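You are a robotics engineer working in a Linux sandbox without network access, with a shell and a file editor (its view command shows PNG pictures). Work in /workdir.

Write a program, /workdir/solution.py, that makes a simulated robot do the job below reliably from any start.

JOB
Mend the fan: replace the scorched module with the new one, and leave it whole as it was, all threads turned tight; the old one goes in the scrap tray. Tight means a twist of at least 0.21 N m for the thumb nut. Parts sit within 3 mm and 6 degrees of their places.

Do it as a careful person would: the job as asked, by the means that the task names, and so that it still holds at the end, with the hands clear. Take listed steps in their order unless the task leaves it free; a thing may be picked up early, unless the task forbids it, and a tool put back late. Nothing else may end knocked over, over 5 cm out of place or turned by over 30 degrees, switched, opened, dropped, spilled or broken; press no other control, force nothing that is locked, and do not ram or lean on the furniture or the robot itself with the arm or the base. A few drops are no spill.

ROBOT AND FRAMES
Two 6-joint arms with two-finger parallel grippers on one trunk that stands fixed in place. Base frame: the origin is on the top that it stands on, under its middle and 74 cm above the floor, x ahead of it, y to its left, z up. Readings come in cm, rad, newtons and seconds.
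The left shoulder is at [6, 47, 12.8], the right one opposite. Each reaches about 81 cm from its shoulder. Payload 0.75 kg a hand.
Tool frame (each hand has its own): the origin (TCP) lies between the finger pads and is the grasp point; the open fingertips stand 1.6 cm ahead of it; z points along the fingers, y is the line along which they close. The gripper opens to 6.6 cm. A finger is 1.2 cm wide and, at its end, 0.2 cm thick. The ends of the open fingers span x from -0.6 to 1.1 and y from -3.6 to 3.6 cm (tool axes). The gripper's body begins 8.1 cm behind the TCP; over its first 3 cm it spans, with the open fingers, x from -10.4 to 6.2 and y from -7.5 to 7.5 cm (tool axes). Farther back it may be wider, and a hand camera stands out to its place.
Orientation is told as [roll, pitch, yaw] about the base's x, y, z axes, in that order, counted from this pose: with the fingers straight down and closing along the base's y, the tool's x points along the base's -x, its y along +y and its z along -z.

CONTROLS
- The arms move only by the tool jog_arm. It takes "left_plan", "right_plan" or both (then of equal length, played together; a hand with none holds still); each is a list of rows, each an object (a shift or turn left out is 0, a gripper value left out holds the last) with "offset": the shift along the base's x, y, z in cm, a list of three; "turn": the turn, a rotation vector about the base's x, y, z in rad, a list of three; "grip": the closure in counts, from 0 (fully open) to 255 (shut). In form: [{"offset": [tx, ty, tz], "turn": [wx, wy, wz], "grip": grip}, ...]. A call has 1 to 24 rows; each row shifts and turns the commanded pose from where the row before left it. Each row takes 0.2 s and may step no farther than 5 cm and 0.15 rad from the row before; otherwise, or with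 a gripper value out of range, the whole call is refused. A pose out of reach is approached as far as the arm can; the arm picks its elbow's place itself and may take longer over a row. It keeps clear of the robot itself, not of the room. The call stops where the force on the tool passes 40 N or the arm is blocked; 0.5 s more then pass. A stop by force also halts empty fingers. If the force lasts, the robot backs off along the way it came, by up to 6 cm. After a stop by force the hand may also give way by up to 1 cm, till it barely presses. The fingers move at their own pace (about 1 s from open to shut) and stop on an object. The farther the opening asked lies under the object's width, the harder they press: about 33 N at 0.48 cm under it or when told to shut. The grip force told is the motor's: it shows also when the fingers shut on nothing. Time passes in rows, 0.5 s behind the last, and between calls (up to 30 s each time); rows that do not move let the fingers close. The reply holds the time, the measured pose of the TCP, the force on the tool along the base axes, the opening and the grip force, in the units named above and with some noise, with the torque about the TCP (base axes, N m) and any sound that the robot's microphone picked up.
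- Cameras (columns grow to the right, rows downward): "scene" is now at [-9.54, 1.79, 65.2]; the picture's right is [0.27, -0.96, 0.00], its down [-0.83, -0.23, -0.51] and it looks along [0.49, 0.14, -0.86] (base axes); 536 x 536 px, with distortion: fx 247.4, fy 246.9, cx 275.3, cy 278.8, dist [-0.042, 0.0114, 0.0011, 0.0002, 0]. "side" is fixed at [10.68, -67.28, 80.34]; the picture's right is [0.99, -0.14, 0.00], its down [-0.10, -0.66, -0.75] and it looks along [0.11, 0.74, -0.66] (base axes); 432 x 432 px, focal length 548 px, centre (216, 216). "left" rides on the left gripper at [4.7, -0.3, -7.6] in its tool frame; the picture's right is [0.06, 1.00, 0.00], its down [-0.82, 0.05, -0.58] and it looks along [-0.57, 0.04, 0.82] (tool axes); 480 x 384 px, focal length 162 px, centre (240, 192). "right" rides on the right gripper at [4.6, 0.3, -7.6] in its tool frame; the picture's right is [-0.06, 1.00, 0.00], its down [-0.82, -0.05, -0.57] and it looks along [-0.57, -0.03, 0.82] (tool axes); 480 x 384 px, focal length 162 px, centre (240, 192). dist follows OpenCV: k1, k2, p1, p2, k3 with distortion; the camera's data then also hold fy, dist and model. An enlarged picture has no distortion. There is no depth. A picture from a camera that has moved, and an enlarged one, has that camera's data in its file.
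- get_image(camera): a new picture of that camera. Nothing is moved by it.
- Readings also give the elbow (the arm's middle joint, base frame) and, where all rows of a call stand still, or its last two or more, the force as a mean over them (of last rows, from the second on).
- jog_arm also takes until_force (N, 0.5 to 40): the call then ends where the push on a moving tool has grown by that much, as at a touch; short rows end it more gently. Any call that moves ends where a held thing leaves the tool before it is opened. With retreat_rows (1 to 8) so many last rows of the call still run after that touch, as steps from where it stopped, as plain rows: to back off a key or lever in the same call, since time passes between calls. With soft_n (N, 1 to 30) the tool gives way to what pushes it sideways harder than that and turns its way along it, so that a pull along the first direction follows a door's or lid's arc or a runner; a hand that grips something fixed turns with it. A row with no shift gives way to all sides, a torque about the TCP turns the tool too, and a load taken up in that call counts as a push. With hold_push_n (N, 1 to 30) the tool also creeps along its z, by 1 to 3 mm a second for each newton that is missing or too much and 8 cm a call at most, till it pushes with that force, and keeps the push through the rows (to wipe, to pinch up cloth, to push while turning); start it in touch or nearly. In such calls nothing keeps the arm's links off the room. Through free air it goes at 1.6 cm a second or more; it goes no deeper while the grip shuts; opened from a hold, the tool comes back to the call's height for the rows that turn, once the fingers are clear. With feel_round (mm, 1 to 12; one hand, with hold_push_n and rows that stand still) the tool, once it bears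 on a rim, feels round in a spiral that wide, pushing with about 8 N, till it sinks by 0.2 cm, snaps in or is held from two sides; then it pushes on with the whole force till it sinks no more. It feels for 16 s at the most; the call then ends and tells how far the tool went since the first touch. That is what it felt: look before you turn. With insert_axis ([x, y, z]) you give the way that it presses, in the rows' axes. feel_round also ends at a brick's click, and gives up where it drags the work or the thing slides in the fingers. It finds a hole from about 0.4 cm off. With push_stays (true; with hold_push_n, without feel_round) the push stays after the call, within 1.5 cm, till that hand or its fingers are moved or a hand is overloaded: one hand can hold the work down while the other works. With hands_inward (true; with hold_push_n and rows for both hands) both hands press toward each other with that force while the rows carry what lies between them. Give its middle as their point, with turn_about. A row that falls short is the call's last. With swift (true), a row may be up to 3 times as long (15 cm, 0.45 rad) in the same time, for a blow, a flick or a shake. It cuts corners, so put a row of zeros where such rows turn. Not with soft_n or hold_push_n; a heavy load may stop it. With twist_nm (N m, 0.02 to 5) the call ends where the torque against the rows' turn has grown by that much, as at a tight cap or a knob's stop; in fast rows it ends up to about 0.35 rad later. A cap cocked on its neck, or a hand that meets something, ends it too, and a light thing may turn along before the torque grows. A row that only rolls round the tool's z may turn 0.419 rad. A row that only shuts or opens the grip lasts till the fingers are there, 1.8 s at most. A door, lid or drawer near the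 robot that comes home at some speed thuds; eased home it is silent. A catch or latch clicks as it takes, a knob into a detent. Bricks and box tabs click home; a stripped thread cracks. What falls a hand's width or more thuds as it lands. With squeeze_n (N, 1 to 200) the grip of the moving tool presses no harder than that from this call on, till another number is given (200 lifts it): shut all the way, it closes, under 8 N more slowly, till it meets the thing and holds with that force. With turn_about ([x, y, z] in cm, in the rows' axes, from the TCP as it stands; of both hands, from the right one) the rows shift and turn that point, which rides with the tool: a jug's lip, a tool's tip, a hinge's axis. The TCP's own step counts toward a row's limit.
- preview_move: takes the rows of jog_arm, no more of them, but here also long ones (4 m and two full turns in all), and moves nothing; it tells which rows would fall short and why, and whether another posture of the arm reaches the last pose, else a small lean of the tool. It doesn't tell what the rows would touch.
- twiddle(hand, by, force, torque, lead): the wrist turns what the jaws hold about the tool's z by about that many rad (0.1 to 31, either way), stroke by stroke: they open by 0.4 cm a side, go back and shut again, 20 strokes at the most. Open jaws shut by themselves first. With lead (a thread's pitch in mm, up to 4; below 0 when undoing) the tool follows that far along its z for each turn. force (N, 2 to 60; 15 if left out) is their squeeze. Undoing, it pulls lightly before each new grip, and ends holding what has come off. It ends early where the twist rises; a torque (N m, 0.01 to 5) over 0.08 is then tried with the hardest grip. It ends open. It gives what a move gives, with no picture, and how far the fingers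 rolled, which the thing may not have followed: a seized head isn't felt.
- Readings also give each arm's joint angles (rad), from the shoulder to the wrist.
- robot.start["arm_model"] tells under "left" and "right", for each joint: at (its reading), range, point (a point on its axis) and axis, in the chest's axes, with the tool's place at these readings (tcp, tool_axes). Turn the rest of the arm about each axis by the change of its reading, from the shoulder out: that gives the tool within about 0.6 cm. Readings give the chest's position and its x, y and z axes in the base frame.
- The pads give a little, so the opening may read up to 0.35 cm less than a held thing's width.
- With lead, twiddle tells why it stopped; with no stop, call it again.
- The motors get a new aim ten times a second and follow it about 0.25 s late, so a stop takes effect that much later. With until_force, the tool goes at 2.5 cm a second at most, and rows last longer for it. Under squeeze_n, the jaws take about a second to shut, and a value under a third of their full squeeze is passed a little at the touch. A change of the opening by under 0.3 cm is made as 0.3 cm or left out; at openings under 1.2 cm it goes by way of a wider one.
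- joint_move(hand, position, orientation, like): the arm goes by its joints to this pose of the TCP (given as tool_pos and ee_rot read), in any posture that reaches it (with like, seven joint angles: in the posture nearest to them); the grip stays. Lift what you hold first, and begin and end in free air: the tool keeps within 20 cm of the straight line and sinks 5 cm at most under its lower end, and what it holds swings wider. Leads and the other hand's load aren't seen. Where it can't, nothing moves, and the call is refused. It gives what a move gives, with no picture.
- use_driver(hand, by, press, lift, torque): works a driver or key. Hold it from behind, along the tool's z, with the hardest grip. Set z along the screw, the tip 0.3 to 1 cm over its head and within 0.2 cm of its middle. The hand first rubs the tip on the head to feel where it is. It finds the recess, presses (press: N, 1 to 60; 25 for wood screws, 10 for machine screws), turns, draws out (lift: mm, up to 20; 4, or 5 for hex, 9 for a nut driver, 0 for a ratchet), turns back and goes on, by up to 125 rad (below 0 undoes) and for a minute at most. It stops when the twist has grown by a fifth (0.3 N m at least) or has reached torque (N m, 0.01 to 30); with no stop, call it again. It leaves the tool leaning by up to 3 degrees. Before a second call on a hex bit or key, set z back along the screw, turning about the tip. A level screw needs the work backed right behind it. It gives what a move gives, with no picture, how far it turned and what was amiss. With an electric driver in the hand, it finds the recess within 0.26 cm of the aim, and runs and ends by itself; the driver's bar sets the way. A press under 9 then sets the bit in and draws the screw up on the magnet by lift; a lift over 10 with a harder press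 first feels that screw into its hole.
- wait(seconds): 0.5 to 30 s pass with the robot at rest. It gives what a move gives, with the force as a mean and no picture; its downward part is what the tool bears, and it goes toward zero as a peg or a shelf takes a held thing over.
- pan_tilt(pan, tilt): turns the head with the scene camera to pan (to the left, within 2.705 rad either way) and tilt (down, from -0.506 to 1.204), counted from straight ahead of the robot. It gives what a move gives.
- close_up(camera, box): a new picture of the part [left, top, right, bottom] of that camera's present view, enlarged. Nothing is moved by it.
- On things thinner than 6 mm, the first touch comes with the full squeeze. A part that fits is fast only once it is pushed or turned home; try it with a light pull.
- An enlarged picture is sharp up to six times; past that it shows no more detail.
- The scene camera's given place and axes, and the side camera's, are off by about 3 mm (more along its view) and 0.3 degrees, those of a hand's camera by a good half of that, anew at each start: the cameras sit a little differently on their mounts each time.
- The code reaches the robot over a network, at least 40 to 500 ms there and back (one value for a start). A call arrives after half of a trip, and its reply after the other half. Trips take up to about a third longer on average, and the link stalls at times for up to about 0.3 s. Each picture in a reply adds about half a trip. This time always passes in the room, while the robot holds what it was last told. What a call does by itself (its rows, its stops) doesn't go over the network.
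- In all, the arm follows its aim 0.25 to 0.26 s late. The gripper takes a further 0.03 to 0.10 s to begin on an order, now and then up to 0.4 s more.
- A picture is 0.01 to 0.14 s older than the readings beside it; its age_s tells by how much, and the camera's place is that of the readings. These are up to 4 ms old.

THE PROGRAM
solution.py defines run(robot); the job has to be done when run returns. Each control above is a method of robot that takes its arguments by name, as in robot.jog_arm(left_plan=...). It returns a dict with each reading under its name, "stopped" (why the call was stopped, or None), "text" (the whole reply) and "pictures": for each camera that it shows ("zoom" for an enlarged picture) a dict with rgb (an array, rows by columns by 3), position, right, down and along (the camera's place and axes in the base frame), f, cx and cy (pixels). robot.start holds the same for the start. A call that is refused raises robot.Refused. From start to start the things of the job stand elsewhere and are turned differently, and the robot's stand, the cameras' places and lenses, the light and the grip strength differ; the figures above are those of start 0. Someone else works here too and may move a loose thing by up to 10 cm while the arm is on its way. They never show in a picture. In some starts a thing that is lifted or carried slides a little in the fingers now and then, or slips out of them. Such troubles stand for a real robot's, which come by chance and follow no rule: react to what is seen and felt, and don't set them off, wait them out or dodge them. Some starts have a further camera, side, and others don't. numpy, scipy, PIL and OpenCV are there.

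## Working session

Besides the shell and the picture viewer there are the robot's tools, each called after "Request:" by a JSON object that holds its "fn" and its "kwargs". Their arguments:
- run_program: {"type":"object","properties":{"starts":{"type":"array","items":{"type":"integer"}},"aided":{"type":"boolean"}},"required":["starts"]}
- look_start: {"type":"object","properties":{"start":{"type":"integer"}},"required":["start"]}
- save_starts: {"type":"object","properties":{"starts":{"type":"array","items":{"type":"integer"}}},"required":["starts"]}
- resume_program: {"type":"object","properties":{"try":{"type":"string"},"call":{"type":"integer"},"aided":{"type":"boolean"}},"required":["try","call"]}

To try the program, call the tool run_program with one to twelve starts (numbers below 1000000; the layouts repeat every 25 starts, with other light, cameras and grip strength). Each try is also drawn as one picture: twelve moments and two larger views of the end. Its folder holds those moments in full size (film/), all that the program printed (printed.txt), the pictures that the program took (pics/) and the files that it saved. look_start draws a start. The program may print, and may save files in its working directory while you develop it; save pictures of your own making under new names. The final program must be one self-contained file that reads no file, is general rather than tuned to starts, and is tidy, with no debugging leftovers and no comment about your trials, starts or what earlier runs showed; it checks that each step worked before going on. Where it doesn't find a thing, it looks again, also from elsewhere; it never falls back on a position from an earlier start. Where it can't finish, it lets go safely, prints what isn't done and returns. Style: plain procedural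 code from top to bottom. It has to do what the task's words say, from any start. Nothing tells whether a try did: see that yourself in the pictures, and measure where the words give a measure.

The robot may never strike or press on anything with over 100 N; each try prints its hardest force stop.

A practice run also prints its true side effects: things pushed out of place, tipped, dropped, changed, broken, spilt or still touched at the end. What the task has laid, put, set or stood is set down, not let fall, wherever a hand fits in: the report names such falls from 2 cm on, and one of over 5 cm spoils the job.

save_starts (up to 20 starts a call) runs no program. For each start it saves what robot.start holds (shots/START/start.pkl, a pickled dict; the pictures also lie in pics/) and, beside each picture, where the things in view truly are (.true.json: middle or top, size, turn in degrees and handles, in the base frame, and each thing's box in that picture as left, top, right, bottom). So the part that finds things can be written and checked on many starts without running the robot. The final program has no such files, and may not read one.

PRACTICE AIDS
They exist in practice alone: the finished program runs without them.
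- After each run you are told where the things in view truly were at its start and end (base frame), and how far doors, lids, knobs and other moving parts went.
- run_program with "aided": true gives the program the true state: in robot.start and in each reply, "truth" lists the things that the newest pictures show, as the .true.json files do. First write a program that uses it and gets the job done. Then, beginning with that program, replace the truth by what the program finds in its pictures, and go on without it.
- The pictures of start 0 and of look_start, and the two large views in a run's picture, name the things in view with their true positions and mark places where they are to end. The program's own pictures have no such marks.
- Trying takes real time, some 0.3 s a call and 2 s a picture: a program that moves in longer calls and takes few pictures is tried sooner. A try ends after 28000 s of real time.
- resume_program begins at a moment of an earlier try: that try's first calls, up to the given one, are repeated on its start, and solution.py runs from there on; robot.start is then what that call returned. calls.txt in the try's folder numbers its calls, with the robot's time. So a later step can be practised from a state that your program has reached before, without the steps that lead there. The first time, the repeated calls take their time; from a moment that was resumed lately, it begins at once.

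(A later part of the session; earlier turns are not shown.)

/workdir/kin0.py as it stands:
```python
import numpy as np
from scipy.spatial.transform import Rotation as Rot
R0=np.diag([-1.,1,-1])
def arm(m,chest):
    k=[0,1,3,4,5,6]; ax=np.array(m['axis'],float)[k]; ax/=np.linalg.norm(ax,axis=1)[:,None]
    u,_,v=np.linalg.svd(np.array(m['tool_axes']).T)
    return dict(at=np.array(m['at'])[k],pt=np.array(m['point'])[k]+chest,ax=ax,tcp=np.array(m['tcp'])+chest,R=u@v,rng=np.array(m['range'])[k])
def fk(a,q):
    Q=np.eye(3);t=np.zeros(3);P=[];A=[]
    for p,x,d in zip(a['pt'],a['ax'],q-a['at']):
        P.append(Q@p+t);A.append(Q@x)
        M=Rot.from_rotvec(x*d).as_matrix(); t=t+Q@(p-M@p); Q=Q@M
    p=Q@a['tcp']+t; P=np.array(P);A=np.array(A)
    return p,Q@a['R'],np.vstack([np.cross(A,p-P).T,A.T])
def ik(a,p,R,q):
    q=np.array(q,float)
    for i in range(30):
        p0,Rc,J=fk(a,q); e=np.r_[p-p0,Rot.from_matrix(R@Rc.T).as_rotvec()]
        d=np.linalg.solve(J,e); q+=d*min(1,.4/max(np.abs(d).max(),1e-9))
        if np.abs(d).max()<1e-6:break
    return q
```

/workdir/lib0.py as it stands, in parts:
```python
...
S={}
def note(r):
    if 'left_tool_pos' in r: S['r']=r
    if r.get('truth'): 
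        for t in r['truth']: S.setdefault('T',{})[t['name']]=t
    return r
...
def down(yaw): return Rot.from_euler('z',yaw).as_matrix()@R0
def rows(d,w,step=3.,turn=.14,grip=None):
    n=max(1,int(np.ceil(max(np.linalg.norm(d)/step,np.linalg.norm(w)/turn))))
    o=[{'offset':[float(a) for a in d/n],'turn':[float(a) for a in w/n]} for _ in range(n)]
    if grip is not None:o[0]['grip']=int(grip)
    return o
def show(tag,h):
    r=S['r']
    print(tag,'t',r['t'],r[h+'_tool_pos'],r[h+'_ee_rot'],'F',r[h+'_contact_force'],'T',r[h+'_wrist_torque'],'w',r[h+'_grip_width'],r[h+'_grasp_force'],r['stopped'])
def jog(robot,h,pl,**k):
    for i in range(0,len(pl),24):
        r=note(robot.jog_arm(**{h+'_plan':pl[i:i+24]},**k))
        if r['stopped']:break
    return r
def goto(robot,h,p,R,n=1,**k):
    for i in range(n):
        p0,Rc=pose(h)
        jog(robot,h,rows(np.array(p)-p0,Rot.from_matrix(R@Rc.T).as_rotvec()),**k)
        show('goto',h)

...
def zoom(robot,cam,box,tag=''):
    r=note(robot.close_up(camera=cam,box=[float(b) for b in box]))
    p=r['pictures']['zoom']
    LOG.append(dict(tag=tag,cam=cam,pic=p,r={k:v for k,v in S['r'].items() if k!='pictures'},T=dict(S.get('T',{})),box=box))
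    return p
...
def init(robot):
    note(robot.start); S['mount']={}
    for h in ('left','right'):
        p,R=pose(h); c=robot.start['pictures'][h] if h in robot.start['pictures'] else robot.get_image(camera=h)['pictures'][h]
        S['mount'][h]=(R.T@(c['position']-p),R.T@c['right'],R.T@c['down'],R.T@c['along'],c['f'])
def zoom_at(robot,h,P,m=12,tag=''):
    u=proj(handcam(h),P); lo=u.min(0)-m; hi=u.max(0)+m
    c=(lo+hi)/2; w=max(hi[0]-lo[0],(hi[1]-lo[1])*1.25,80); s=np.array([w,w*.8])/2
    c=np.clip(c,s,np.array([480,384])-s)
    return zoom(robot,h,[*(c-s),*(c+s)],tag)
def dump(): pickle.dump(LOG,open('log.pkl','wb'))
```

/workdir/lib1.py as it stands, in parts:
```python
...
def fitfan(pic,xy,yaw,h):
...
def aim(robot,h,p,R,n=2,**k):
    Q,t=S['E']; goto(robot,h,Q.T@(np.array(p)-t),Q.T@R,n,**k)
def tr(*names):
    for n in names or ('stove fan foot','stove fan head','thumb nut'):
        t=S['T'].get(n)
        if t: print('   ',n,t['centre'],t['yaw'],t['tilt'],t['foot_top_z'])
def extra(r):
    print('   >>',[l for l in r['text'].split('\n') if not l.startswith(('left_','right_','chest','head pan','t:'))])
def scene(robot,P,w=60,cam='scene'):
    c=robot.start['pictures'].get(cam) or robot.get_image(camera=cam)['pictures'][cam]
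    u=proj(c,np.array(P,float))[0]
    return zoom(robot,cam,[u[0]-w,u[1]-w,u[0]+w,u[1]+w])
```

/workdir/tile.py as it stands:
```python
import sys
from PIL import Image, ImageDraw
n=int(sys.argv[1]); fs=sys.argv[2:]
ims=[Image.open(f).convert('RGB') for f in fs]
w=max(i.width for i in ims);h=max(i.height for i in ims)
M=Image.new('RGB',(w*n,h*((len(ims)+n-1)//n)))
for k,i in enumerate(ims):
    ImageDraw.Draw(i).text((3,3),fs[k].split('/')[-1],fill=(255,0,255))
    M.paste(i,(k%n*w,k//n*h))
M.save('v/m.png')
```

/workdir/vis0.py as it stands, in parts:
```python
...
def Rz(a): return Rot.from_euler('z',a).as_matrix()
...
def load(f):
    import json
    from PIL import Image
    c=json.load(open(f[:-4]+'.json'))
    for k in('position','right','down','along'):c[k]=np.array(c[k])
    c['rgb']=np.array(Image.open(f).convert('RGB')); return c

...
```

```bash
cd /workdir; cat > t5.py <<'E'
from kin0 import *
import pickle
from scipy.optimize import least_squares
from PIL import Image,ImageDraw
np.set_printoptions(precision=2,suppress=True,linewidth=170)
im=Image.new('RGB',(6*260,3*300),'white');D=ImageDraw.Draw(im)
for si,s in enumerate((0,9,13)):
    m,out=pickle.load(open(f'runs/006_start{s}/mv.pkl','rb')); a=arm(m['left'],np.array([0.01,0,12.8]))
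    def pose(r): return np.array(r['left_tool_pos']),Rot.from_euler('xyz',r['left_ee_rot']).as_matrix()@R0
    p0,Rc0=pose(out[0][1]); dp=np.zeros(3);dR=np.eye(3); rows=[];ql=a['at']
    for pl,r in out[1:]:
        for w in pl: dp=dp+w.get('offset',[0,0,0]); dR=Rot.from_rotvec(w.get('turn',[0,0,0])).as_matrix()@dR
        qr=np.array(r['left_joint angles'])[[0,1,3,4,5,6]]
        q=ik(a,*pose(r),qr); J=fk(a,q)[2]
        rows.append((dp,dR,*pose(r),q,q-ql,np.linalg.inv(J)));ql=q
    dq=np.array([r[5] for r in rows])*1000
    def lags(x):
        return 1000*np.array([Ji@np.r_[p0+x[:3]+dp-p,Rot.from_matrix(dR@Rot.from_rotvec(x[3:6]).as_matrix()@Rc0@R.T).as_rotvec()] for dp,dR,p,R,q,d,Ji in rows])
    mv=np.abs(dq)>3
    def f(x): return np.r_[(lags(x)-np.sign(dq)*x[6:12]-x[12:18])[mv],x[12:18]*np.array([3,.1,.1,.5,.3,3])]
    x=least_squares(f,np.zeros(18)).x; L=lags(x)
    print(s,'start rot',out[0][1]['left_ee_rot'],'dp',x[:3],'drot mrad',x[3:6]*1000,'band',x[6:12],'sag',x[12:18],'res',np.array([np.std((L-np.sign(dq)*x[6:12])[mv[:,j],j]) for j in range(6)]))
    for j in range(6):
        for i in range(len(L)):
            col=['red','green','blue'][i*3//len(L)]
            xx=j*260+130+np.clip(dq[i,j],-40,40)*3;y=si*300+150-L[i,j]*6; D.ellipse([xx-1.5,y-1.5,xx+1.5,y+1.5],fill=col)
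for k in range(6): D.line([0,k*300+150,1560,k*300+150],fill='grey');D.line([k*260+130,0,k*260+130,1200],fill='grey')
im.save('v/m.png')
E
python3 t5.py
```

```text
0 start rot [0.002, 0.012, -0.001] dp [-0.02 -0.01  0.75] drot mrad [ -5.05 -12.06   0.19] band [ 2.86 11.37  7.45  3.62  3.96  3.92] sag [ -0.49 -12.97 -21.24   0.9   12.97   0.02] res [2.52 4.61 3.75 2.57 2.95 3.4 ]
9 start rot [0.0, 0.012, 0.0] dp [-0.09  0.07  1.11] drot mrad [ -2.32 -12.69  -0.41] band [ 3.33 11.51  8.65  3.62  5.08  3.1 ] sag [ -0.43 -17.95 -26.8    2.09  23.47  -0.01] res [2.67 5.12 5.2  2.26 3.65 3.28]
13 start rot [-0.002, 0.012, -0.005] dp [-0.05 -0.1   1.07] drot mrad [ -1.31 -13.43   0.79] band [ 3.1  12.36  7.12  3.79  4.65  3.77] sag [  0.24 -16.2  -26.86   2.    20.92  -0.04] res [2.21 4.99 5.13 2.23 3.21 3.31]
```

View /workdir/v/m.png

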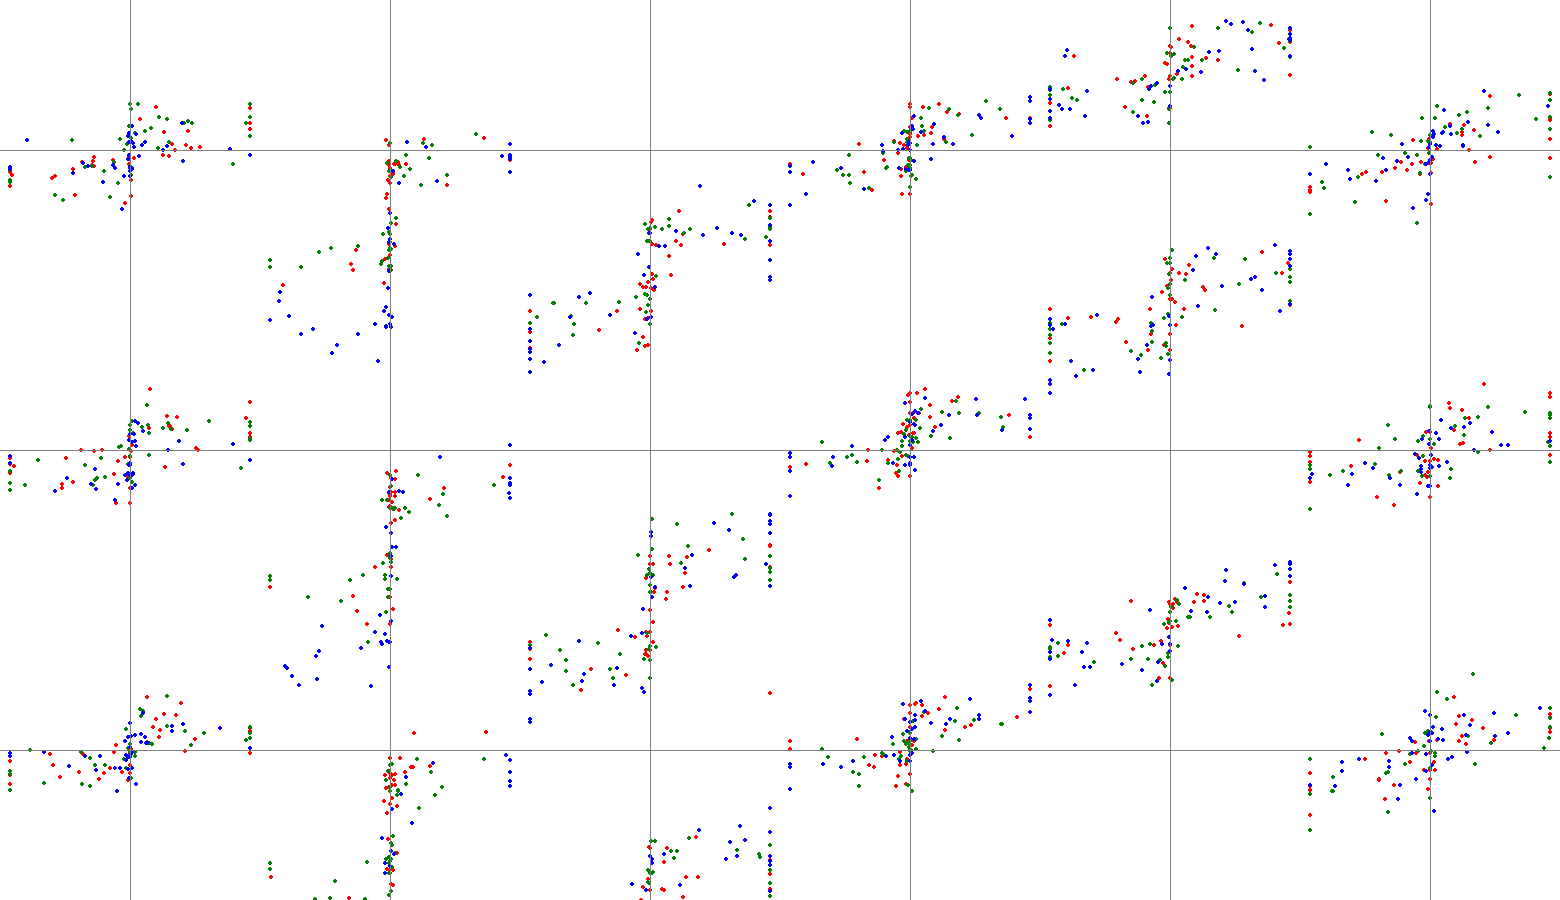

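```bash
cd /workdir; cat > mk.sh <<'E'
cat lib0.py kin0.py vis0.py lib1.py exp.py > solution.py
E
cat > exp.py <<'E'
def run(robot):
    init(robot)
    np.set_printoptions(precision=1,suppress=True,linewidth=200,formatter={'float':lambda x:'%6.1f'%x})
    h='left'
    a=arm(robot.start['arm_model'][h],np.array(robot.start['chest position']))
    print(robot.preview_move(left_plan=[{'offset':[0,-50,0]}])['text'])
    p=np.array([26.,22,24]);R=down(0)
    r=note(robot.joint_move(hand=h,position=list(p),orientation=[0,0,0])); show('jm',h); extra(r)
    qc=ik(a,p,R,a['at'])
    def meas(): return ik(a,*pose(h),qc)
    print('lag',(qc-meas())*1000)
    def jmove(dq,n):
        nonlocal qc
        pl=[];q0=meas()
        for i in range(n):
            p0,Ra,_=fk(a,qc); qc=qc+dq/n; p1,Rb,_=fk(a,qc)
            pl.append({'offset':list(p1-p0),'turn':list(Rot.from_matrix(Rb@Ra.T).as_rotvec())})
        jog(robot,h,pl); q=meas()
        print(n,'dc',dq*1000,'dq',(q-q0)*1000,'lag',(qc-q)*1000)
    I=np.eye(6)
    for s in(1,-1): jmove(I[5]*1.5*s,4)
    for n in (2,8):
      for k in range(3):
        for s in(1,-1): jmove(np.array([1,1,-1,1,1,1])*.04*s*(1+.1*k),n)
    for j in(4,0):
        for s in [1]*7+[-1]*9: jmove(I[j]*.002*s,1)
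E
sh mk.sh
```

```text
(no output)
```

Request:
{"fn": "run_program", "kwargs": {"starts": [0], "aided": true}}

```text
start 0: the program ran to its end; ended at 51 s after 48 calls; force stops 0; side effects: none; picture: runs/009_start0/film.png
truly, at the start (base frame, cm): stove fan foot middle [30.6, 17.6, 6.1], turned -104.0 degrees; new module middle [13.4, 6.2, 1.7], turned -118.0 degrees; stove fan head middle [28.9, 18.0, 9.0], turned -104.0 degrees; thumb nut middle [30.6, 17.6, 12.0], turned -104.0 degrees; scrap top [13.3, 28.8, 0.4], turned -146.0 degrees; left curio cabinet left door middle [50.7, -62.7, 26.0], turned to 0.0 degrees (shut 0.0, open 100.0); green swivel arm middle [49.1, 42.1, 1.2], turned -45.0 degrees; scrap tray middle [13.3, 28.8, 1.1], turned -146.0 degrees; stove fan leaflet middle [36.7, -8.6, 13.3], turned -134.0 degrees; blue swivel arm middle [55.5, 48.4, 1.2], turned -45.0 degrees; tower knob middle [48.7, 61.0, 1.2], turned -135.0 degrees
truly, at the end (base frame, cm): stove fan foot middle [30.6, 17.6, 6.1], turned -104.0 degrees; new module middle [13.4, 6.2, 1.7], turned -118.0 degrees; stove fan head middle [28.9, 18.0, 9.0], turned -104.0 degrees; thumb nut middle [30.6, 17.6, 12.0], turned -104.0 degrees; scrap top [13.3, 28.8, 0.4], turned -146.0 degrees; scrap tray middle [13.3, 28.8, 1.1], turned -146.0 degrees; module rest middle [13.4, 6.2, 0.7], turned -118.0 degrees; left curio cabinet left door middle [50.7, -62.7, 26.0], turned to 0.0 degrees (shut 0.0, open 100.0); stove fan leaflet middle [36.7, -8.6, 13.3], turned -134.0 degrees; green swivel arm middle [49.1, 42.1, 1.2], turned -45.0 degrees
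truly, parts that move: left curio cabinet left door turns from 0 (shut) to 100 (open) degrees: 0 at the start, 0 to 0 on the way, 0 at the end
.0] lag [  -0.2  -18.0   -5.9    1.0   -6.7   -2.0]
1 dc [  -0.0   -0.0   -0.0   -0.0   -2.0   -0.0] dq [   0.0    0.0   -0.0   -0.0    0.0    0.0] lag [  -0.2  -18.0   -5.9    1.0   -8.7   -2.0]
1 dc [   2.0    0.0    0.0    0.0    0.0    0.0] dq [  -0.0    0.0   -0.0   -0.0    0.0   -0.0] lag [   1.8  -18.0   -5.9    1.0   -8.7   -2.0]
1 dc [   2.0    0.0    0.0    0.0    0.0    0.0] dq [   0.4    0.5   -0.6   -0.8   -0.6    0.4] lag [   3.4  -18.5   -5.4    1.8   -8.1   -2.4]
1 dc [   2.0    0.0    0.0    0.0    0.0    0.0] dq [   2.3   -0.2    1.5    0.4   -3.5   -2.7] lag [   3.1  -18.3   -6.9    1.4   -4.6    0.2]
1 dc [   2.0    0.0    0.0    0.0    0.0    0.0] dq [   0.2   -0.2    0.2    0.0   -0.0    0.2] lag [   4.8  -18.1   -7.1    1.4   -4.6    0.0]
1 dc [   2.0    0.0    0.0    0.0    0.0    0.0] dq [   3.8   -0.2   -0.7    0.7    1.6   -1.2] lag [   3.0  -17.8   -6.4    0.6   -6.2    1.2]
1 dc [   2.0    0.0    0.0    0.0    0.0    0.0] dq [   2.6    0.3    0.3    0.1   -0.6    2.6] lag [   2.4  -18.2   -6.7    0.6   -5.5   -1.4]
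1 dc [   2.0    0.0    0.0    0.0    0.0    0.0] dq [   1.6   -0.0    0.0   -1.6   -1.2   -0.4] lag [   2.9  -18.1   -6.7    2.2   -4.3   -1.0]
1 dc [  -2.0   -0.0   -0.0   -0.0   -0.0   -0.0] dq [   0.4    0.1   -0.1    0.0    0.0    0.4] lag [   0.4  -18.2   -6.6    2.1   -4.3   -1.4]
1 dc [  -2.0   -0.0   -0.0   -0.0   -0.0   -0.0] dq [  -0.1    0.5   -0.9    1.2   -1.2   -0.0] lag [  -1.5  -18.7   -5.8    0.9   -3.2   -1.4]
1 dc [  -2.0   -0.0   -0.0   -0.0   -0.0   -0.0] dq [  -0.0    0.0   -0.0   -0.0    0.0   -0.0] lag [  -3.5  -18.7   -5.8    0.9   -3.2   -1.4]
1 dc [  -2.0   -0.0   -0.0   -0.0   -0.0   -0.0] dq [  -1.3   -0.2    0.2   -0.0   -0.0   -1.3] lag [  -4.2  -18.5   -5.9    0.9   -3.1   -0.1]
1 dc [  -2.0   -0.0   -0.0   -0.0   -0.0   -0.0] dq [  -1.1   -0.4    0.4   -1.5   -1.3    1.9] lag [  -5.1  -18.1   -6.3    2.4   -1.9   -2.0]
1 dc [  -2.0   -0.0   -0.0   -0.0   -0.0   -0.0] dq [  -1.6    0.0   -0.0    0.0    0.0    0.4] lag [  -5.5  -18.2   -6.3    2.4   -1.9   -2.4]
1 dc [  -2.0   -0.0   -0.0   -0.0   -0.0   -0.0] dq [  -0.6   -0.3   -0.3    0.0    0.6    1.4] lag [  -6.9  -17.8   -6.0    2.4   -2.5   -3.8]
1 dc [  -2.0   -0.0   -0.0   -0.0   -0.0   -0.0] dq [  -5.2    1.0   -0.4   -0.0   -0.6   -2.2] lag [  -3.7  -18.9   -5.5    2.5   -1.9   -1.6]
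1 dc [  -2.0   -0.0   -0.0   -0.0   -0.0   -0.0] dq [  -1.8    0.3   -0.3   -0.0    0.0   -1.8] lag [  -3.9  -19.1   -5.3    2.5   -2.0    0.2]
```

```bash
cd /workdir; head -42 runs/009_start0/printed.txt
```

```text
left hand would fall short: row 1 (row 1: joint 5 at its end (1 is at the shoulder); short by 20.7 cm and 0.0 rad; no clear posture reaches the last pose from here)
jm t 1.5 [25.99, 22.07, 23.94] [0.0, 0.007, -0.003] F [1.3, -0.1, 4.4] T [0.12, 0.26, -0.05] w 6.61 0.0 None
   >> []
lag [   4.5   -0.8   -1.1   -5.4   -2.5    7.4]
4 dc [   0.0    0.0    0.0    0.0    0.0 1500.0] dq [   0.4    3.2    0.9   -4.6   -1.9 1499.3] lag [   4.1   -4.1   -2.0   -0.9   -0.6    8.1]
4 dc [  -0.0   -0.0   -0.0   -0.0   -0.0 -1500.0] dq [   1.3    1.1    0.5    0.3    1.6 -1484.8] lag [   2.8   -5.1   -2.6   -1.2   -2.1   -7.2]
2 dc [  40.0   40.0  -40.0   40.0   40.0   40.0] dq [  47.0   34.7  -26.7   31.5   32.2   33.4] lag [  -4.2    0.2  -15.9    7.3    5.6   -0.6]
2 dc [ -40.0  -40.0   40.0  -40.0  -40.0  -40.0] dq [ -41.7  -18.8   26.3  -29.5  -30.9  -33.2] lag [  -2.5  -21.0   -2.2   -3.2   -3.4   -7.4]
2 dc [  44.0   44.0  -44.0   44.0   44.0   44.0] dq [  40.2   20.6  -30.0   34.7   37.7   36.0] lag [   1.3    2.4  -16.2    6.1    2.9    0.6]
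2 dc [ -44.0  -44.0   44.0  -44.0  -44.0  -44.0] dq [ -43.5  -19.4   26.8  -33.1  -31.6  -46.3] lag [   0.8  -22.3    1.0   -4.8   -9.5    2.9]
2 dc [  48.0   48.0  -48.0   48.0   48.0   48.0] dq [  45.3   28.8  -36.3   41.1   36.0   48.5] lag [   3.4   -3.1  -10.7    2.1    2.5    2.4]
2 dc [ -48.0  -48.0   48.0  -48.0  -48.0  -48.0] dq [ -43.5  -30.0   40.8  -41.6  -45.0  -44.6] lag [  -1.1  -21.1   -3.5   -4.2   -0.6   -0.9]
8 dc [  40.0   40.0  -40.0   40.0   40.0   40.0] dq [  35.4   21.2  -28.2   31.8   32.3   34.0] lag [   3.6   -2.3  -15.3    4.0    7.1    5.0]
8 dc [ -40.0  -40.0   40.0  -40.0  -40.0  -40.0] dq [ -30.6  -18.9   26.2  -37.0  -29.1  -31.3] lag [  -5.9  -23.3   -1.4    1.0   -3.8   -3.6]
8 dc [  44.0   44.0  -44.0   44.0   44.0   44.0] dq [  33.7   20.8  -27.0   40.9   33.0   36.5] lag [   4.4   -0.1  -18.5    4.1    7.2    3.9]
8 dc [ -44.0  -44.0   44.0  -44.0  -44.0  -44.0] dq [ -34.3  -25.3   32.1  -39.9  -38.0  -35.1] lag [  -5.2  -18.8   -6.6    0.0    1.2   -5.1]
8 dc [  48.0   48.0  -48.0   48.0   48.0   48.0] dq [  41.1   28.8  -34.5   41.7   40.0   43.7] lag [   1.7    0.4  -20.1    6.3    9.3   -0.8]
8 dc [ -48.0  -48.0   48.0  -48.0  -48.0  -48.0] dq [ -43.0  -26.7   30.0  -39.8  -33.5  -44.8] lag [  -3.2  -20.9   -2.1   -1.8   -5.3   -4.1]
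1 dc [   0.0    0.0    0.0    0.0    2.0    0.0] dq [  -0.2   -0.3    0.3   -0.0   -0.0   -0.2] lag [  -3.0  -20.6   -2.4   -1.8   -3.3   -3.9]
1 dc [   0.0    0.0    0.0    0.0    2.0    0.0] dq [  -1.9   -2.6    3.8    1.2   -2.8   -1.9] lag [  -1.1  -18.1   -6.1   -3.0    1.5   -2.0]
1 dc [   0.0    0.0    0.0    0.0    2.0    0.0] dq [   0.1    0.7   -0.4   -0.9    4.0    1.1] lag [  -1.3  -18.8   -5.8   -2.1   -0.5   -3.0]
1 dc [   0.0    0.0    0.0    0.0    2.0    0.0] dq [  -0.4   -0.1    0.1   -0.0   -0.0   -0.4] lag [  -0.8  -18.7   -5.8   -2.1    1.5   -2.6]
1 dc [   0.0    0.0    0.0    0.0    2.0    0.0] dq [   0.0   -0.0    0.0   -0.0   -0.0    0.0] lag [  -0.8  -18.7   -5.8   -2.1    3.5   -2.6]
1 dc [   0.0    0.0    0.0    0.0    2.0    0.0] dq [  -0.1   -0.7    1.4   -0.0   -0.7   -0.1] lag [  -0.7  -18.0   -7.3   -2.1    6.2   -2.5]
1 dc [   0.0    0.0    0.0    0.0    2.0    0.0] dq [  -0.0    0.0   -0.0    0.0    0.0   -0.0] lag [  -0.7  -18.0   -7.3   -2.1    8.2   -2.5]
1 dc [  -0.0   -0.0   -0.0   -0.0   -2.0   -0.0] dq [   0.0   -0.0    0.0   -0.0   -0.0    0.0] lag [  -0.7  -18.0   -7.3   -2.1    6.2   -2.5]
1 dc [  -0.0   -0.0   -0.0   -0.0   -2.0   -0.0] dq [   0.0    0.0   -0.0    0.0    0.0    0.0] lag [  -0.7  -18.0   -7.3   -2.1    4.2   -2.5]
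1 dc [  -0.0   -0.0   -0.0   -0.0   -2.0   -0.0] dq [   0.0    0.0    0.0    0.0   -0.0    0.0] lag [  -0.7  -18.0   -7.3   -2.1    2.2   -2.5]
1 dc [  -0.0   -0.0   -0.0   -0.0   -2.0   -0.0] dq [  -0.3    1.1   -1.5    0.3    3.2   -0.4] lag [  -0.3  -19.1   -5.8   -2.4   -3.0   -2.1]
1 dc [  -0.0   -0.0   -0.0   -0.0   -2.0   -0.0] dq [  -0.1   -1.2    0.2   -3.5   -4.3   -0.0] lag [  -0.2  -18.0   -5.9    1.0   -0.7   -2.0]
1 dc [  -0.0   -0.0   -0.0   -0.0   -2.0   -0.0] dq [  -0.0    0.0   -0.0   -0.0    0.0   -0.0] lag [  -0.2  -18.0   -5.9    1.0   -2.7   -2.0]
1 dc [  -0.0   -0.0   -0.0   -0.0   -2.0   -0.0] dq [  -0.0    0.0    0.0    0.0   -0.0   -0.0] lag [  -0.2  -18.0   -5.9    1.0   -4.7   -2.0]
1 dc [  -0.0   -0.0   -0.0   -0.0   -2.0   -0.0] dq [   0.0   -0.0    0.0    0.0    0.0    0.0] lag [  -0.2  -18.0   -5.9    1.0   -6.7   -2.0]
1 dc [  -0.0   -0.0   -0.0   -0.0   -2.0   -0.0] dq [   0.0    0.0   -0.0   -0.0    0.0    0.0] lag [  -0.2  -18.0   -5.9    1.0   -8.7   -2.0]
1 dc [   2.0    0.0    0.0    0.0    0.0    0.0] dq [  -0.0    0.0   -0.0   -0.0    0.0   -0.0] lag [   1.8  -18.0   -5.9    1.0   -8.7   -2.0]
1 dc [   2.0    0.0    0.0    0.0    0.0    0.0] dq [   0.4    0.5   -0.6   -0.8   -0.6    0.4] lag [   3.4  -18.5   -5.4    1.8   -8.1   -2.4]
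1 dc [   2.0    0.0    0.0    0.0    0.0    0.0] dq [   2.3   -0.2    1.5    0.4   -3.5   -2.7] lag [   3.1  -18.3   -6.9    1.4   -4.6    0.2]
1 dc [   2.0    0.0    0.0    0.0    0.0    0.0] dq [   0.2   -0.2    0.2    0.0   -0.0    0.2] lag [   4.8  -18.1   -7.1    1.4   -4.6    0.0]
1 dc [   2.0    0.0    0.0    0.0    0.0    0.0] dq [   3.8   -0.2   -0.7    0.7    1.6   -1.2] lag [   3.0  -17.8   -6.4    0.6   -6.2    1.2]
1 dc [   2.0    0.0    0.0    0.0    0.0    0.0] dq [   2.6    0.3    0.3    0.1   -0.6    2.6] lag [   2.4  -18.2   -6.7    0.6   -5.5   -1.4]
1 dc [   2.0    0.0    0.0    0.0    0.0    0.0] dq [   1.6   -0.0    0.0   -1.6   -1.2   -0.4] lag [   2.9  -18.1   -6.7    2.2   -4.3   -1.0]
1 dc [  -2.0   -0.0   -0.0   -0.0   -0.0   -0.0] dq [   0.4    0.1   -0.1    0.0    0.0    0.4] lag [   0.4  -18.2   -6.6    2.1   -4.3   -1.4]
```

```bash
cd /workdir; cat >> lib1.py <<'E'
def q6(h): return S['r'][h+'_joint angles'][6]
def cmdz(robot,h):
    a=arm(robot.start['arm_model'][h],np.array(robot.start['chest position']))
    ax=fk(a,np.array(S['r'][h+'_joint angles'])[[0,1,3,4,5,6]])[2][3:,1]
    return Rot.from_rotvec(-.011*ax).apply(pose(h)[1][:,2])
def rollrows(z,ang):
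    n=int(np.ceil(abs(ang)/.41)); return [{'turn':list(z*ang/n)} for _ in range(n)]
def count(w): return int(np.clip(255*(1-w/6.61),0,255))
def fine(robot,h,p,R,tol=.06,n=8):
    for i in range(n):
        p0,Rc=pose(h); e=np.array(p)-p0; w=Rot.from_matrix(R@Rc.T).as_rotvec()
        if np.hypot(*e[:2])<tol and abs(e[2])<.12 and np.linalg.norm(w)<.012:break
        jog(robot,h,rows(e,w,step=1.5))
    print('fine',i,np.round(pose(h)[0]-p,2),np.round(w,3))
def fanbox(n,yaw): return np.array([[x,y,0] for x in(-6.2,6.2) for y in(-4.2,4.2)]+[[x,y,13] for x in(-2.5,2.5) for y in(-2.5,2.5)])@Rz(yaw).T+n
E
cat > exp.py <<'E'
def run(robot):
    init(robot)
    h='left'
    n=np.array(S['T']['thumb nut']['centre']); yaw=np.radians(S['T']['thumb nut']['yaw']); n[2]=0
    P=fanbox(n,yaw)
    R=down(yaw)
    goto(robot,h,n+[0,0,22],R,1)
    goto(robot,h,n+[0,0,18],R,1)
    fitfan(zoom_at(robot,h,P),n,yaw,h)
    aim(robot,h,n+[0,0,16],R,2)
    fitfan(zoom_at(robot,h,P),n,yaw,h); Q1,t1=S['E']; p=pose(h)[0]
    z=cmdz(robot,h)
    jog(robot,h,rollrows(z,-np.pi)); show('rolled',h)
    fitfan(zoom_at(robot,h,P),n,yaw,h); Q2,t2=S['E']
    Q=Rot.from_matrix([Q1,Q2]).mean().as_matrix(); t=(Q1@p+t1+Q2@p+t2)/2-Q@p
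    R=Q.T@down(yaw+np.pi)
    fine(robot,h,Q.T@(n+[0,0,13.3]-t),R)
    z=cmdz(robot,h)
    jog(robot,h,rollrows(z,q6(h)+2.88)+[{'grip':count(4.2)}]); show('back',h)
    for i in range(12):
        r=jog(robot,h,[{'grip':255}]+rollrows(z,-5.76),squeeze_n=20); show('turned',h)
        if i>=8: scene(robot,n+[0,0,12],36,'side'); tr()
        r=jog(robot,h,[{'grip':count(4.2)},{'offset':[0,0,.092]}]+rollrows(z,5.76))
        if i>=8 or i%3==0: scene(robot,n+[0,0,12],36,'side'); tr()
    dump()
E
sh mk.sh
```

```text
(no output)
```

Request:
{"fn": "run_program", "kwargs": {"starts": [0], "aided": true}}

```text
start 0: the program ran to its end; ended at 120 s after 46 calls; force stops 0; side effects: none; picture: runs/010_start0/film.png
truly, at the start (base frame, cm): stove fan foot middle [30.6, 17.6, 6.1], turned -104.0 degrees; new module middle [13.4, 6.2, 1.7], turned -118.0 degrees; stove fan head middle [28.9, 18.0, 9.0], turned -104.0 degrees; thumb nut middle [30.6, 17.6, 12.0], turned -104.0 degrees; scrap top [13.3, 28.8, 0.4], turned -146.0 degrees; left curio cabinet left door middle [50.7, -62.7, 26.0], turned to 0.0 degrees (shut 0.0, open 100.0); green swivel arm middle [49.1, 42.1, 1.2], turned -45.0 degrees; scrap tray middle [13.3, 28.8, 1.1], turned -146.0 degrees; stove fan leaflet middle [36.7, -8.6, 13.3], turned -134.0 degrees; blue swivel arm middle [55.5, 48.4, 1.2], turned -45.0 degrees; tower knob middle [48.7, 61.0, 1.2], turned -135.0 degrees
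truly, at the end (base frame, cm): stove fan foot middle [30.7, 17.8, 6.1], turned -98.0 degrees; new module middle [13.4, 6.2, 1.7], turned -118.0 degrees; stove fan head middle [28.9, 18.0, 9.0], turned -98.0 degrees; thumb nut middle [30.6, 17.8, 12.6], turned -104.0 degrees; scorched module middle [30.7, 17.8, 6.5], turned -98.0 degrees; scrap top [13.3, 28.8, 0.4], turned -146.0 degrees; scrap tray middle [13.3, 28.8, 1.1], turned -146.0 degrees; module rest middle [13.4, 6.2, 0.7], turned -118.0 degrees; stove fan leaflet middle [36.7, -8.6, 13.3], turned -134.0 degrees; left curio cabinet left door middle [50.7, -62.7, 26.0], turned to 0.0 degrees (shut 0.0, open 100.0); green swivel arm middle [49.1, 42.1, 1.2], turned -45.0 degrees; blue swivel arm middle [55.5, 48.4, 1.2], turned -45.0 degrees
truly, parts that move: left curio cabinet left door turns from 0 (shut) to 100 (open) degrees: 0 at the start, 0 to 0 on the way, 0 at the end
12.4] 136.0 0 [11.6, 13.2]
turned t 54.1 [31.06, 17.85, 13.41] [-0.047, -0.012, 1.976] F [-3.7, 4.2, 1.1] T [-0.12, -0.08, -0.02] w 2.99 19.6 None
turned t 62.7 [31.02, 17.89, 13.51] [-0.045, -0.016, 1.978] F [-3.7, 4.7, -0.3] T [-0.1, -0.17, -0.03] w 2.99 18.8 None
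turned t 71.3 [31.03, 17.86, 13.54] [-0.043, -0.01, 1.979] F [-2.7, 3.3, -0.1] T [-0.15, -0.01, -0.02] w 2.99 17.1 None
    stove fan foot [30.7, 17.8, 6.1] -98.0 0 [0.0, 12.2]
    stove fan head [28.9, 18.0, 9.0] -98.0 0 [6.8, 11.3]
    thumb nut [30.6, 17.8, 12.6] 47.0 0 [11.8, 13.4]
turned t 79.9 [31.05, 17.86, 13.72] [-0.045, -0.015, 1.978] F [-4.4, 7.8, 0.3] T [-0.14, -0.27, -0.05] w 2.96 18.8 None
turned t 88.4 [31.07, 17.85, 13.71] [-0.046, -0.014, 1.976] F [-3.2, 3.5, 0.5] T [-0.01, -0.14, -0.06] w 2.96 18.7 None
    stove fan foot [30.7, 17.8, 6.1] -98.0 0 [0.0, 12.2]
    stove fan head [28.9, 18.0, 9.0] -98.0 0 [6.8, 11.3]
    thumb nut [30.6, 17.8, 12.7] -13.0 1 [11.8, 13.5]
    stove fan foot [30.7, 17.8, 6.1] -98.0 0 [0.0, 12.2]
    stove fan head [28.9, 18.0, 9.0] -98.0 0 [6.8, 11.3]
    thumb nut [30.6, 17.8, 12.6] -13.0 0 [11.8, 13.4]
turned t 97.2 [31.1, 17.87, 13.75] [-0.047, -0.016, 1.976] F [-1.6, 1.8, -0.4] T [-0.06, -0.06, -0.02] w 2.99 19.7 None
    stove fan foot [30.7, 17.8, 6.1] -98.0 0 [0.0, 12.2]
    stove fan head [28.9, 18.0, 9.0] -98.0 0 [6.8, 11.3]
    thumb nut [30.7, 17.8, 12.6] -43.0 0 [11.8, 13.4]
    stove fan foot [30.7, 17.8, 6.1] -98.0 0 [0.0, 12.2]
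    stove fan head [28.9, 18.0, 9.0] -98.0 0 [6.8, 11.3]
    thumb nut [30.7, 17.8, 12.6] -43.0 0 [11.8, 13.4]
turned t 106.1 [31.04, 17.88, 13.86] [-0.047, -0.016, 1.975] F [-3.9, 4.1, -0.2] T [-0.18, -0.22, 0.0] w 2.96 19.3 None
    stove fan foot [30.7, 17.8, 6.1] -98.0 0 [0.0, 12.2]
    stove fan head [28.9, 18.0, 9.0] -98.0 0 [6.8, 11.3]
    thumb nut [30.6, 17.8, 12.7] -73.0 1 [11.8, 13.5]
    stove fan foot [30.7, 17.8, 6.1] -98.0 0 [0.0, 12.2]
    stove fan head [28.9, 18.0, 9.0] -98.0 0 [6.8, 11.3]
    thumb nut [30.6, 17.8, 12.6] -73.0 0 [11.8, 13.4]
turned t 115.0 [31.06, 17.86, 13.95] [-0.047, -0.016, 1.976] F [-0.1, -0.7, 0.4] T [0.19, 0.08, -0.03] w 2.99 19.0 None
    stove fan foot [30.7, 17.8, 6.1] -98.0 0 [0.0, 12.2]
    stove fan head [28.9, 18.0, 9.0] -98.0 0 [6.8, 11.3]
    thumb nut [30.6, 17.8, 12.7] -104.0 1 [11.9, 13.5]
    stove fan foot [30.7, 17.8, 6.1] -98.0 0 [0.0, 12.2]
    stove fan head [28.9, 18.0, 9.0] -98.0 0 [6.8, 11.3]
    thumb nut [30.6, 17.8, 12.6] -104.0 0 [11.8, 13.4]
```

```bash
cd /workdir; head -30 runs/010_start0/printed.txt; python3 tile.py 4 $(ls runs/010_start0/pics/*zoom.png | tail -8)
```

```text
goto t 3.2 [30.37, 17.91, 21.94] [-0.021, 0.003, -1.812] F [-4.5, 6.6, -2.6] T [0.13, 0.26, -0.02] w 6.61 0.0 None
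goto t 4.2 [30.75, 17.48, 18.35] [0.008, -0.009, -1.817] F [1.8, 0.9, 4.6] T [0.12, 0.18, -0.03] w 6.61 0.0 None
fit rot [-2.44  2.83  0.26] tcp err [-0.34 -0.09 -0.01] true tcp [30.41 17.39 18.34] z [-0.044 -0.053 -0.998] res 0.23
goto t 5.2 [30.95, 17.71, 16.11] [0.035, 0.049, -1.822] F [0.1, -0.1, 2.8] T [0.14, 0.21, -0.02] w 6.61 0.2 None
goto t 6.1 [31.06, 17.67, 15.94] [0.04, 0.051, -1.822] F [0.0, 0.1, 3.7] T [0.12, 0.25, 0.04] w 6.61 0.0 None
fit rot [-2.24  2.95  0.48] tcp err [-0.38  0.02 -0.15] true tcp [30.68 17.69 15.79] z [-0.     0.001 -1.   ] res 0.20
rolled t 8.5 [31.19, 17.71, 15.62] [-0.035, -0.049, 1.313] F [2.1, -2.2, 1.6] T [0.21, 0.22, 0.03] w 6.61 0.1 None
fit rot [-1.    2.04  0.21] tcp err [-0.58 -0.25 -0.19] true tcp [30.61 17.46 15.43] z [ 0.011  0.021 -1.   ] res 0.41
fine 2 [-0.02 -0.01 -0.06] [ 0.003 -0.    -0.004]
back t 14.8 [31.08, 17.95, 13.12] [-0.045, 0.009, 2.503] F [-5.4, 5.7, -2.6] T [-0.12, -0.23, -0.03] w 4.21 0.1 None
turned t 19.3 [30.99, 17.82, 13.16] [-0.047, -0.014, 1.972] F [-0.9, 0.2, 5.5] T [-0.06, -0.16, -0.07] w 2.99 17.0 None
    stove fan foot [30.6, 17.7, 6.1] -103.0 0 [0.0, 12.2]
    stove fan head [28.9, 18.1, 9.0] -103.0 0 [6.8, 11.3]
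    thumb nut [30.6, 17.7, 12.1] -133.0 0 [11.3, 12.9]
turned t 28.1 [30.93, 17.92, 13.15] [-0.044, -0.019, 1.968] F [-6.4, 7.4, -0.6] T [-0.16, -0.31, -0.05] w 2.96 18.4 None
turned t 36.7 [31.06, 17.94, 13.22] [-0.047, -0.016, 1.969] F [-0.7, -0.1, 1.0] T [0.37, -0.16, -0.01] w 2.96 19.4 None
turned t 45.4 [31.07, 17.86, 13.36] [-0.047, -0.012, 1.969] F [-1.1, 1.1, 0.2] T [0.34, -0.07, -0.06] w 2.99 18.9 None
    stove fan foot [30.6, 17.9, 6.1] -99.0 0 [0.0, 12.2]
    stove fan head [28.9, 18.1, 9.0] -99.0 0 [6.8, 11.3]
    thumb nut [30.6, 17.9, 12.4] 136.0 0 [11.6, 13.2]
turned t 54.1 [31.06, 17.85, 13.41] [-0.047, -0.012, 1.976] F [-3.7, 4.2, 1.1] T [-0.12, -0.08, -0.02] w 2.99 19.6 None
turned t 62.7 [31.02, 17.89, 13.51] [-0.045, -0.016, 1.978] F [-3.7, 4.7, -0.3] T [-0.1, -0.17, -0.03] w 2.99 18.8 None
turned t 71.3 [31.03, 17.86, 13.54] [-0.043, -0.01, 1.979] F [-2.7, 3.3, -0.1] T [-0.15, -0.01, -0.02] w 2.99 17.1 None
    stove fan foot [30.7, 17.8, 6.1] -98.0 0 [0.0, 12.2]
    stove fan head [28.9, 18.0, 9.0] -98.0 0 [6.8, 11.3]
    thumb nut [30.6, 17.8, 12.6] 47.0 0 [11.8, 13.4]
turned t 79.9 [31.05, 17.86, 13.72] [-0.045, -0.015, 1.978] F [-4.4, 7.8, 0.3] T [-0.14, -0.27, -0.05] w 2.96 18.8 None
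turned t 88.4 [31.07, 17.85, 13.71] [-0.046, -0.014, 1.976] F [-3.2, 3.5, 0.5] T [-0.01, -0.14, -0.06] w 2.96 18.7 None
    stove fan foot [30.7, 17.8, 6.1] -98.0 0 [0.0, 12.2]
    stove fan head [28.9, 18.0, 9.0] -98.0 0 [6.8, 11.3]
```

View /workdir/v/m.png

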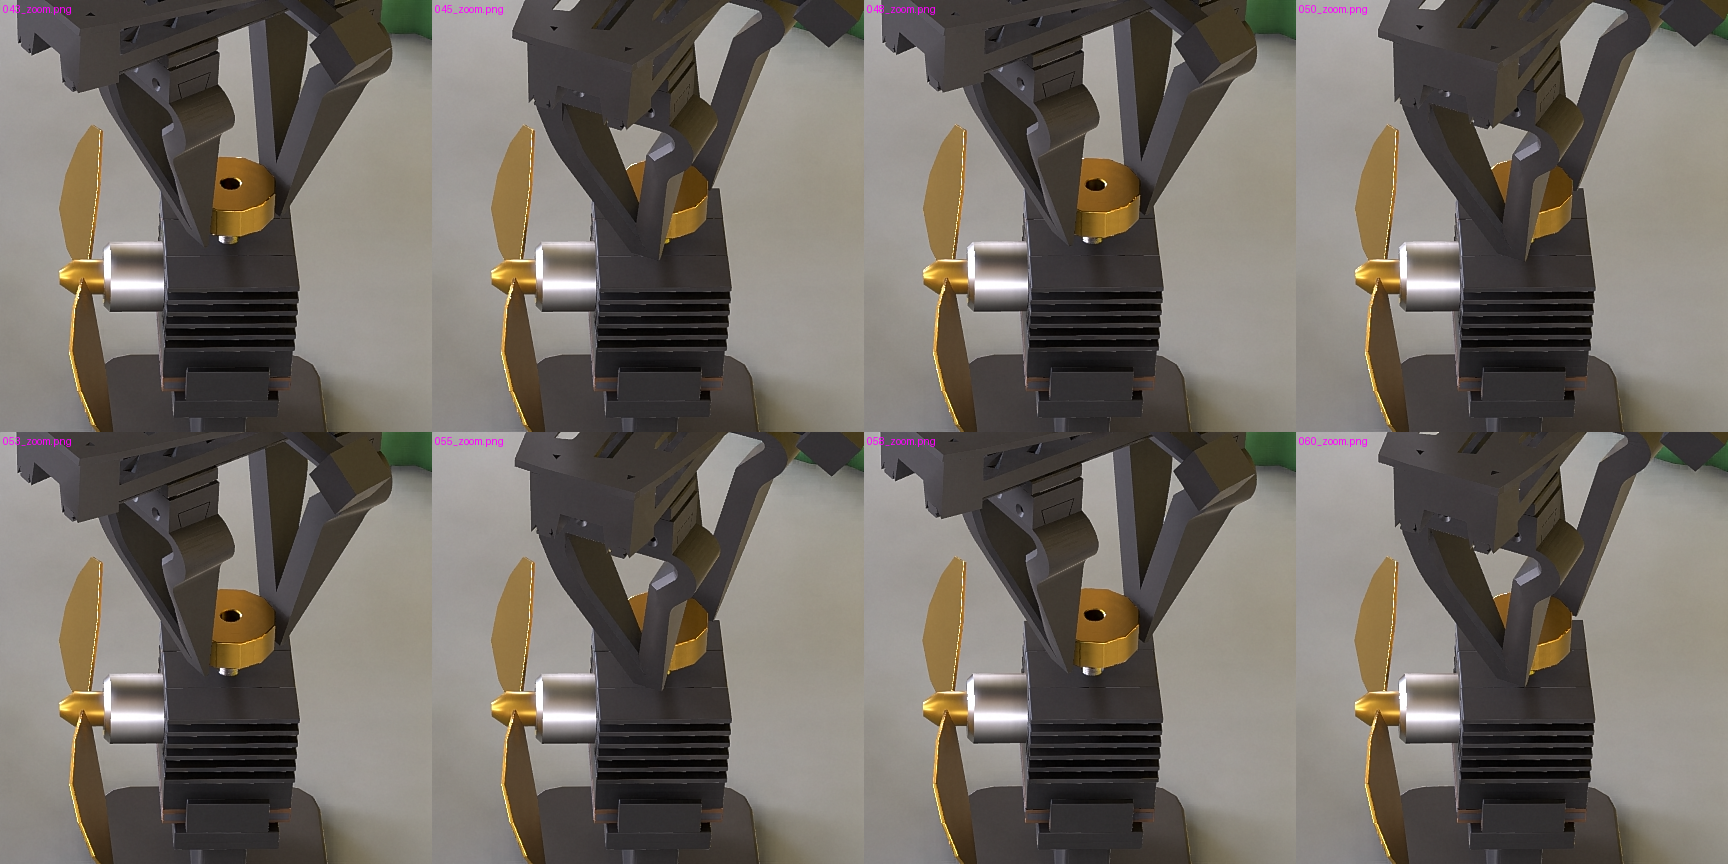

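```bash
cd /workdir; cat > exp.py <<'E'
def run(robot):
    init(robot)
    h='left'
    n=np.array([30.67,17.8,0]); yaw=np.radians(-98)
    P=fanbox(n,yaw)
    Q=Rot.from_rotvec(np.radians([-2.3,2.75,.4])).as_matrix(); p=np.array([31.05,17.85,13.6]); t=p+[-.42,-.05,-.2]-Q@p
    def A(p,y,**k): fine(robot,h,Q.T@(np.array(p)-t),Q.T@down(y),**k)
    def G(p,y,**k): goto(robot,h,Q.T@(np.array(p)-t),Q.T@down(y),1,**k)
    def hand(tag,w=110):
        return zoom(robot,h,[240-w,150-w*.8,240+w,150+w*.8],tag)
    z=cmdz(robot,h)
    jog(robot,h,rollrows(z,q6(h)+.85)); A(n+[0,0,13.7],yaw)
    jog(robot,h,[{'grip':255}]+rows(np.array([0,0,2.]),np.zeros(3),step=.4),squeeze_n=20); show('lift',h)
    hand('nut up'); tr()
    G([22,31,17],yaw); G([22,31,3],yaw); 
    r=jog(robot,h,rows(np.array([0,0,-2.]),np.zeros(3),step=.2),until_force=4); show('touch',h); extra(r)
    jog(robot,h,[{'grip':0}]); jog(robot,h,[{'offset':[0,0,3]}]); hand('nut parked'); tr()
    G([22,31,17],yaw); G(n+[0,0,17],yaw); hand('no nut',70)
    G(n+[0,0,17],yaw+np.pi/2); hand('no nut',70); scene(robot,n+[0,0,10],36,'side')
    y=yaw+np.pi/2
    A(n+[0,0,14],y); A(n+[0,0,10.8],y)
    jog(robot,h,[{'grip':255}],squeeze_n=200); show('grip',h); hand('head gripped'); tr()
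    for i in range(3):
        jog(robot,h,rows(np.array([0,0,2.2]),np.zeros(3),step=.4)); show('lift',h); hand('head up'); tr()
    scene(robot,n+[0,0,10],45,'side')
    G([31,32,17.5],y); G([31,32,5],y); hand('head carried')
    r=jog(robot,h,rows(np.array([0,0,-2.]),np.zeros(3),step=.2),until_force=6); show('touch',h); extra(r); tr()
    jog(robot,h,[{'grip':0}]); jog(robot,h,[{'offset':[0,0,3]}]*2); hand('head parked'); tr()
    G([31,32,18],y); G(n+[0,0,17],y); hand('no head',60);G(n+[0,0,17],yaw); hand('no head',60)
    scene(robot,n+[0,0,7],36,'side'); scene(robot,[31,32,2],45,'side')
    dump()
E
sh mk.sh; tail -2 runs/010_start0/calls.txt
```

```text
45 119.4 s jog_arm
46 119.5 s close_up
```

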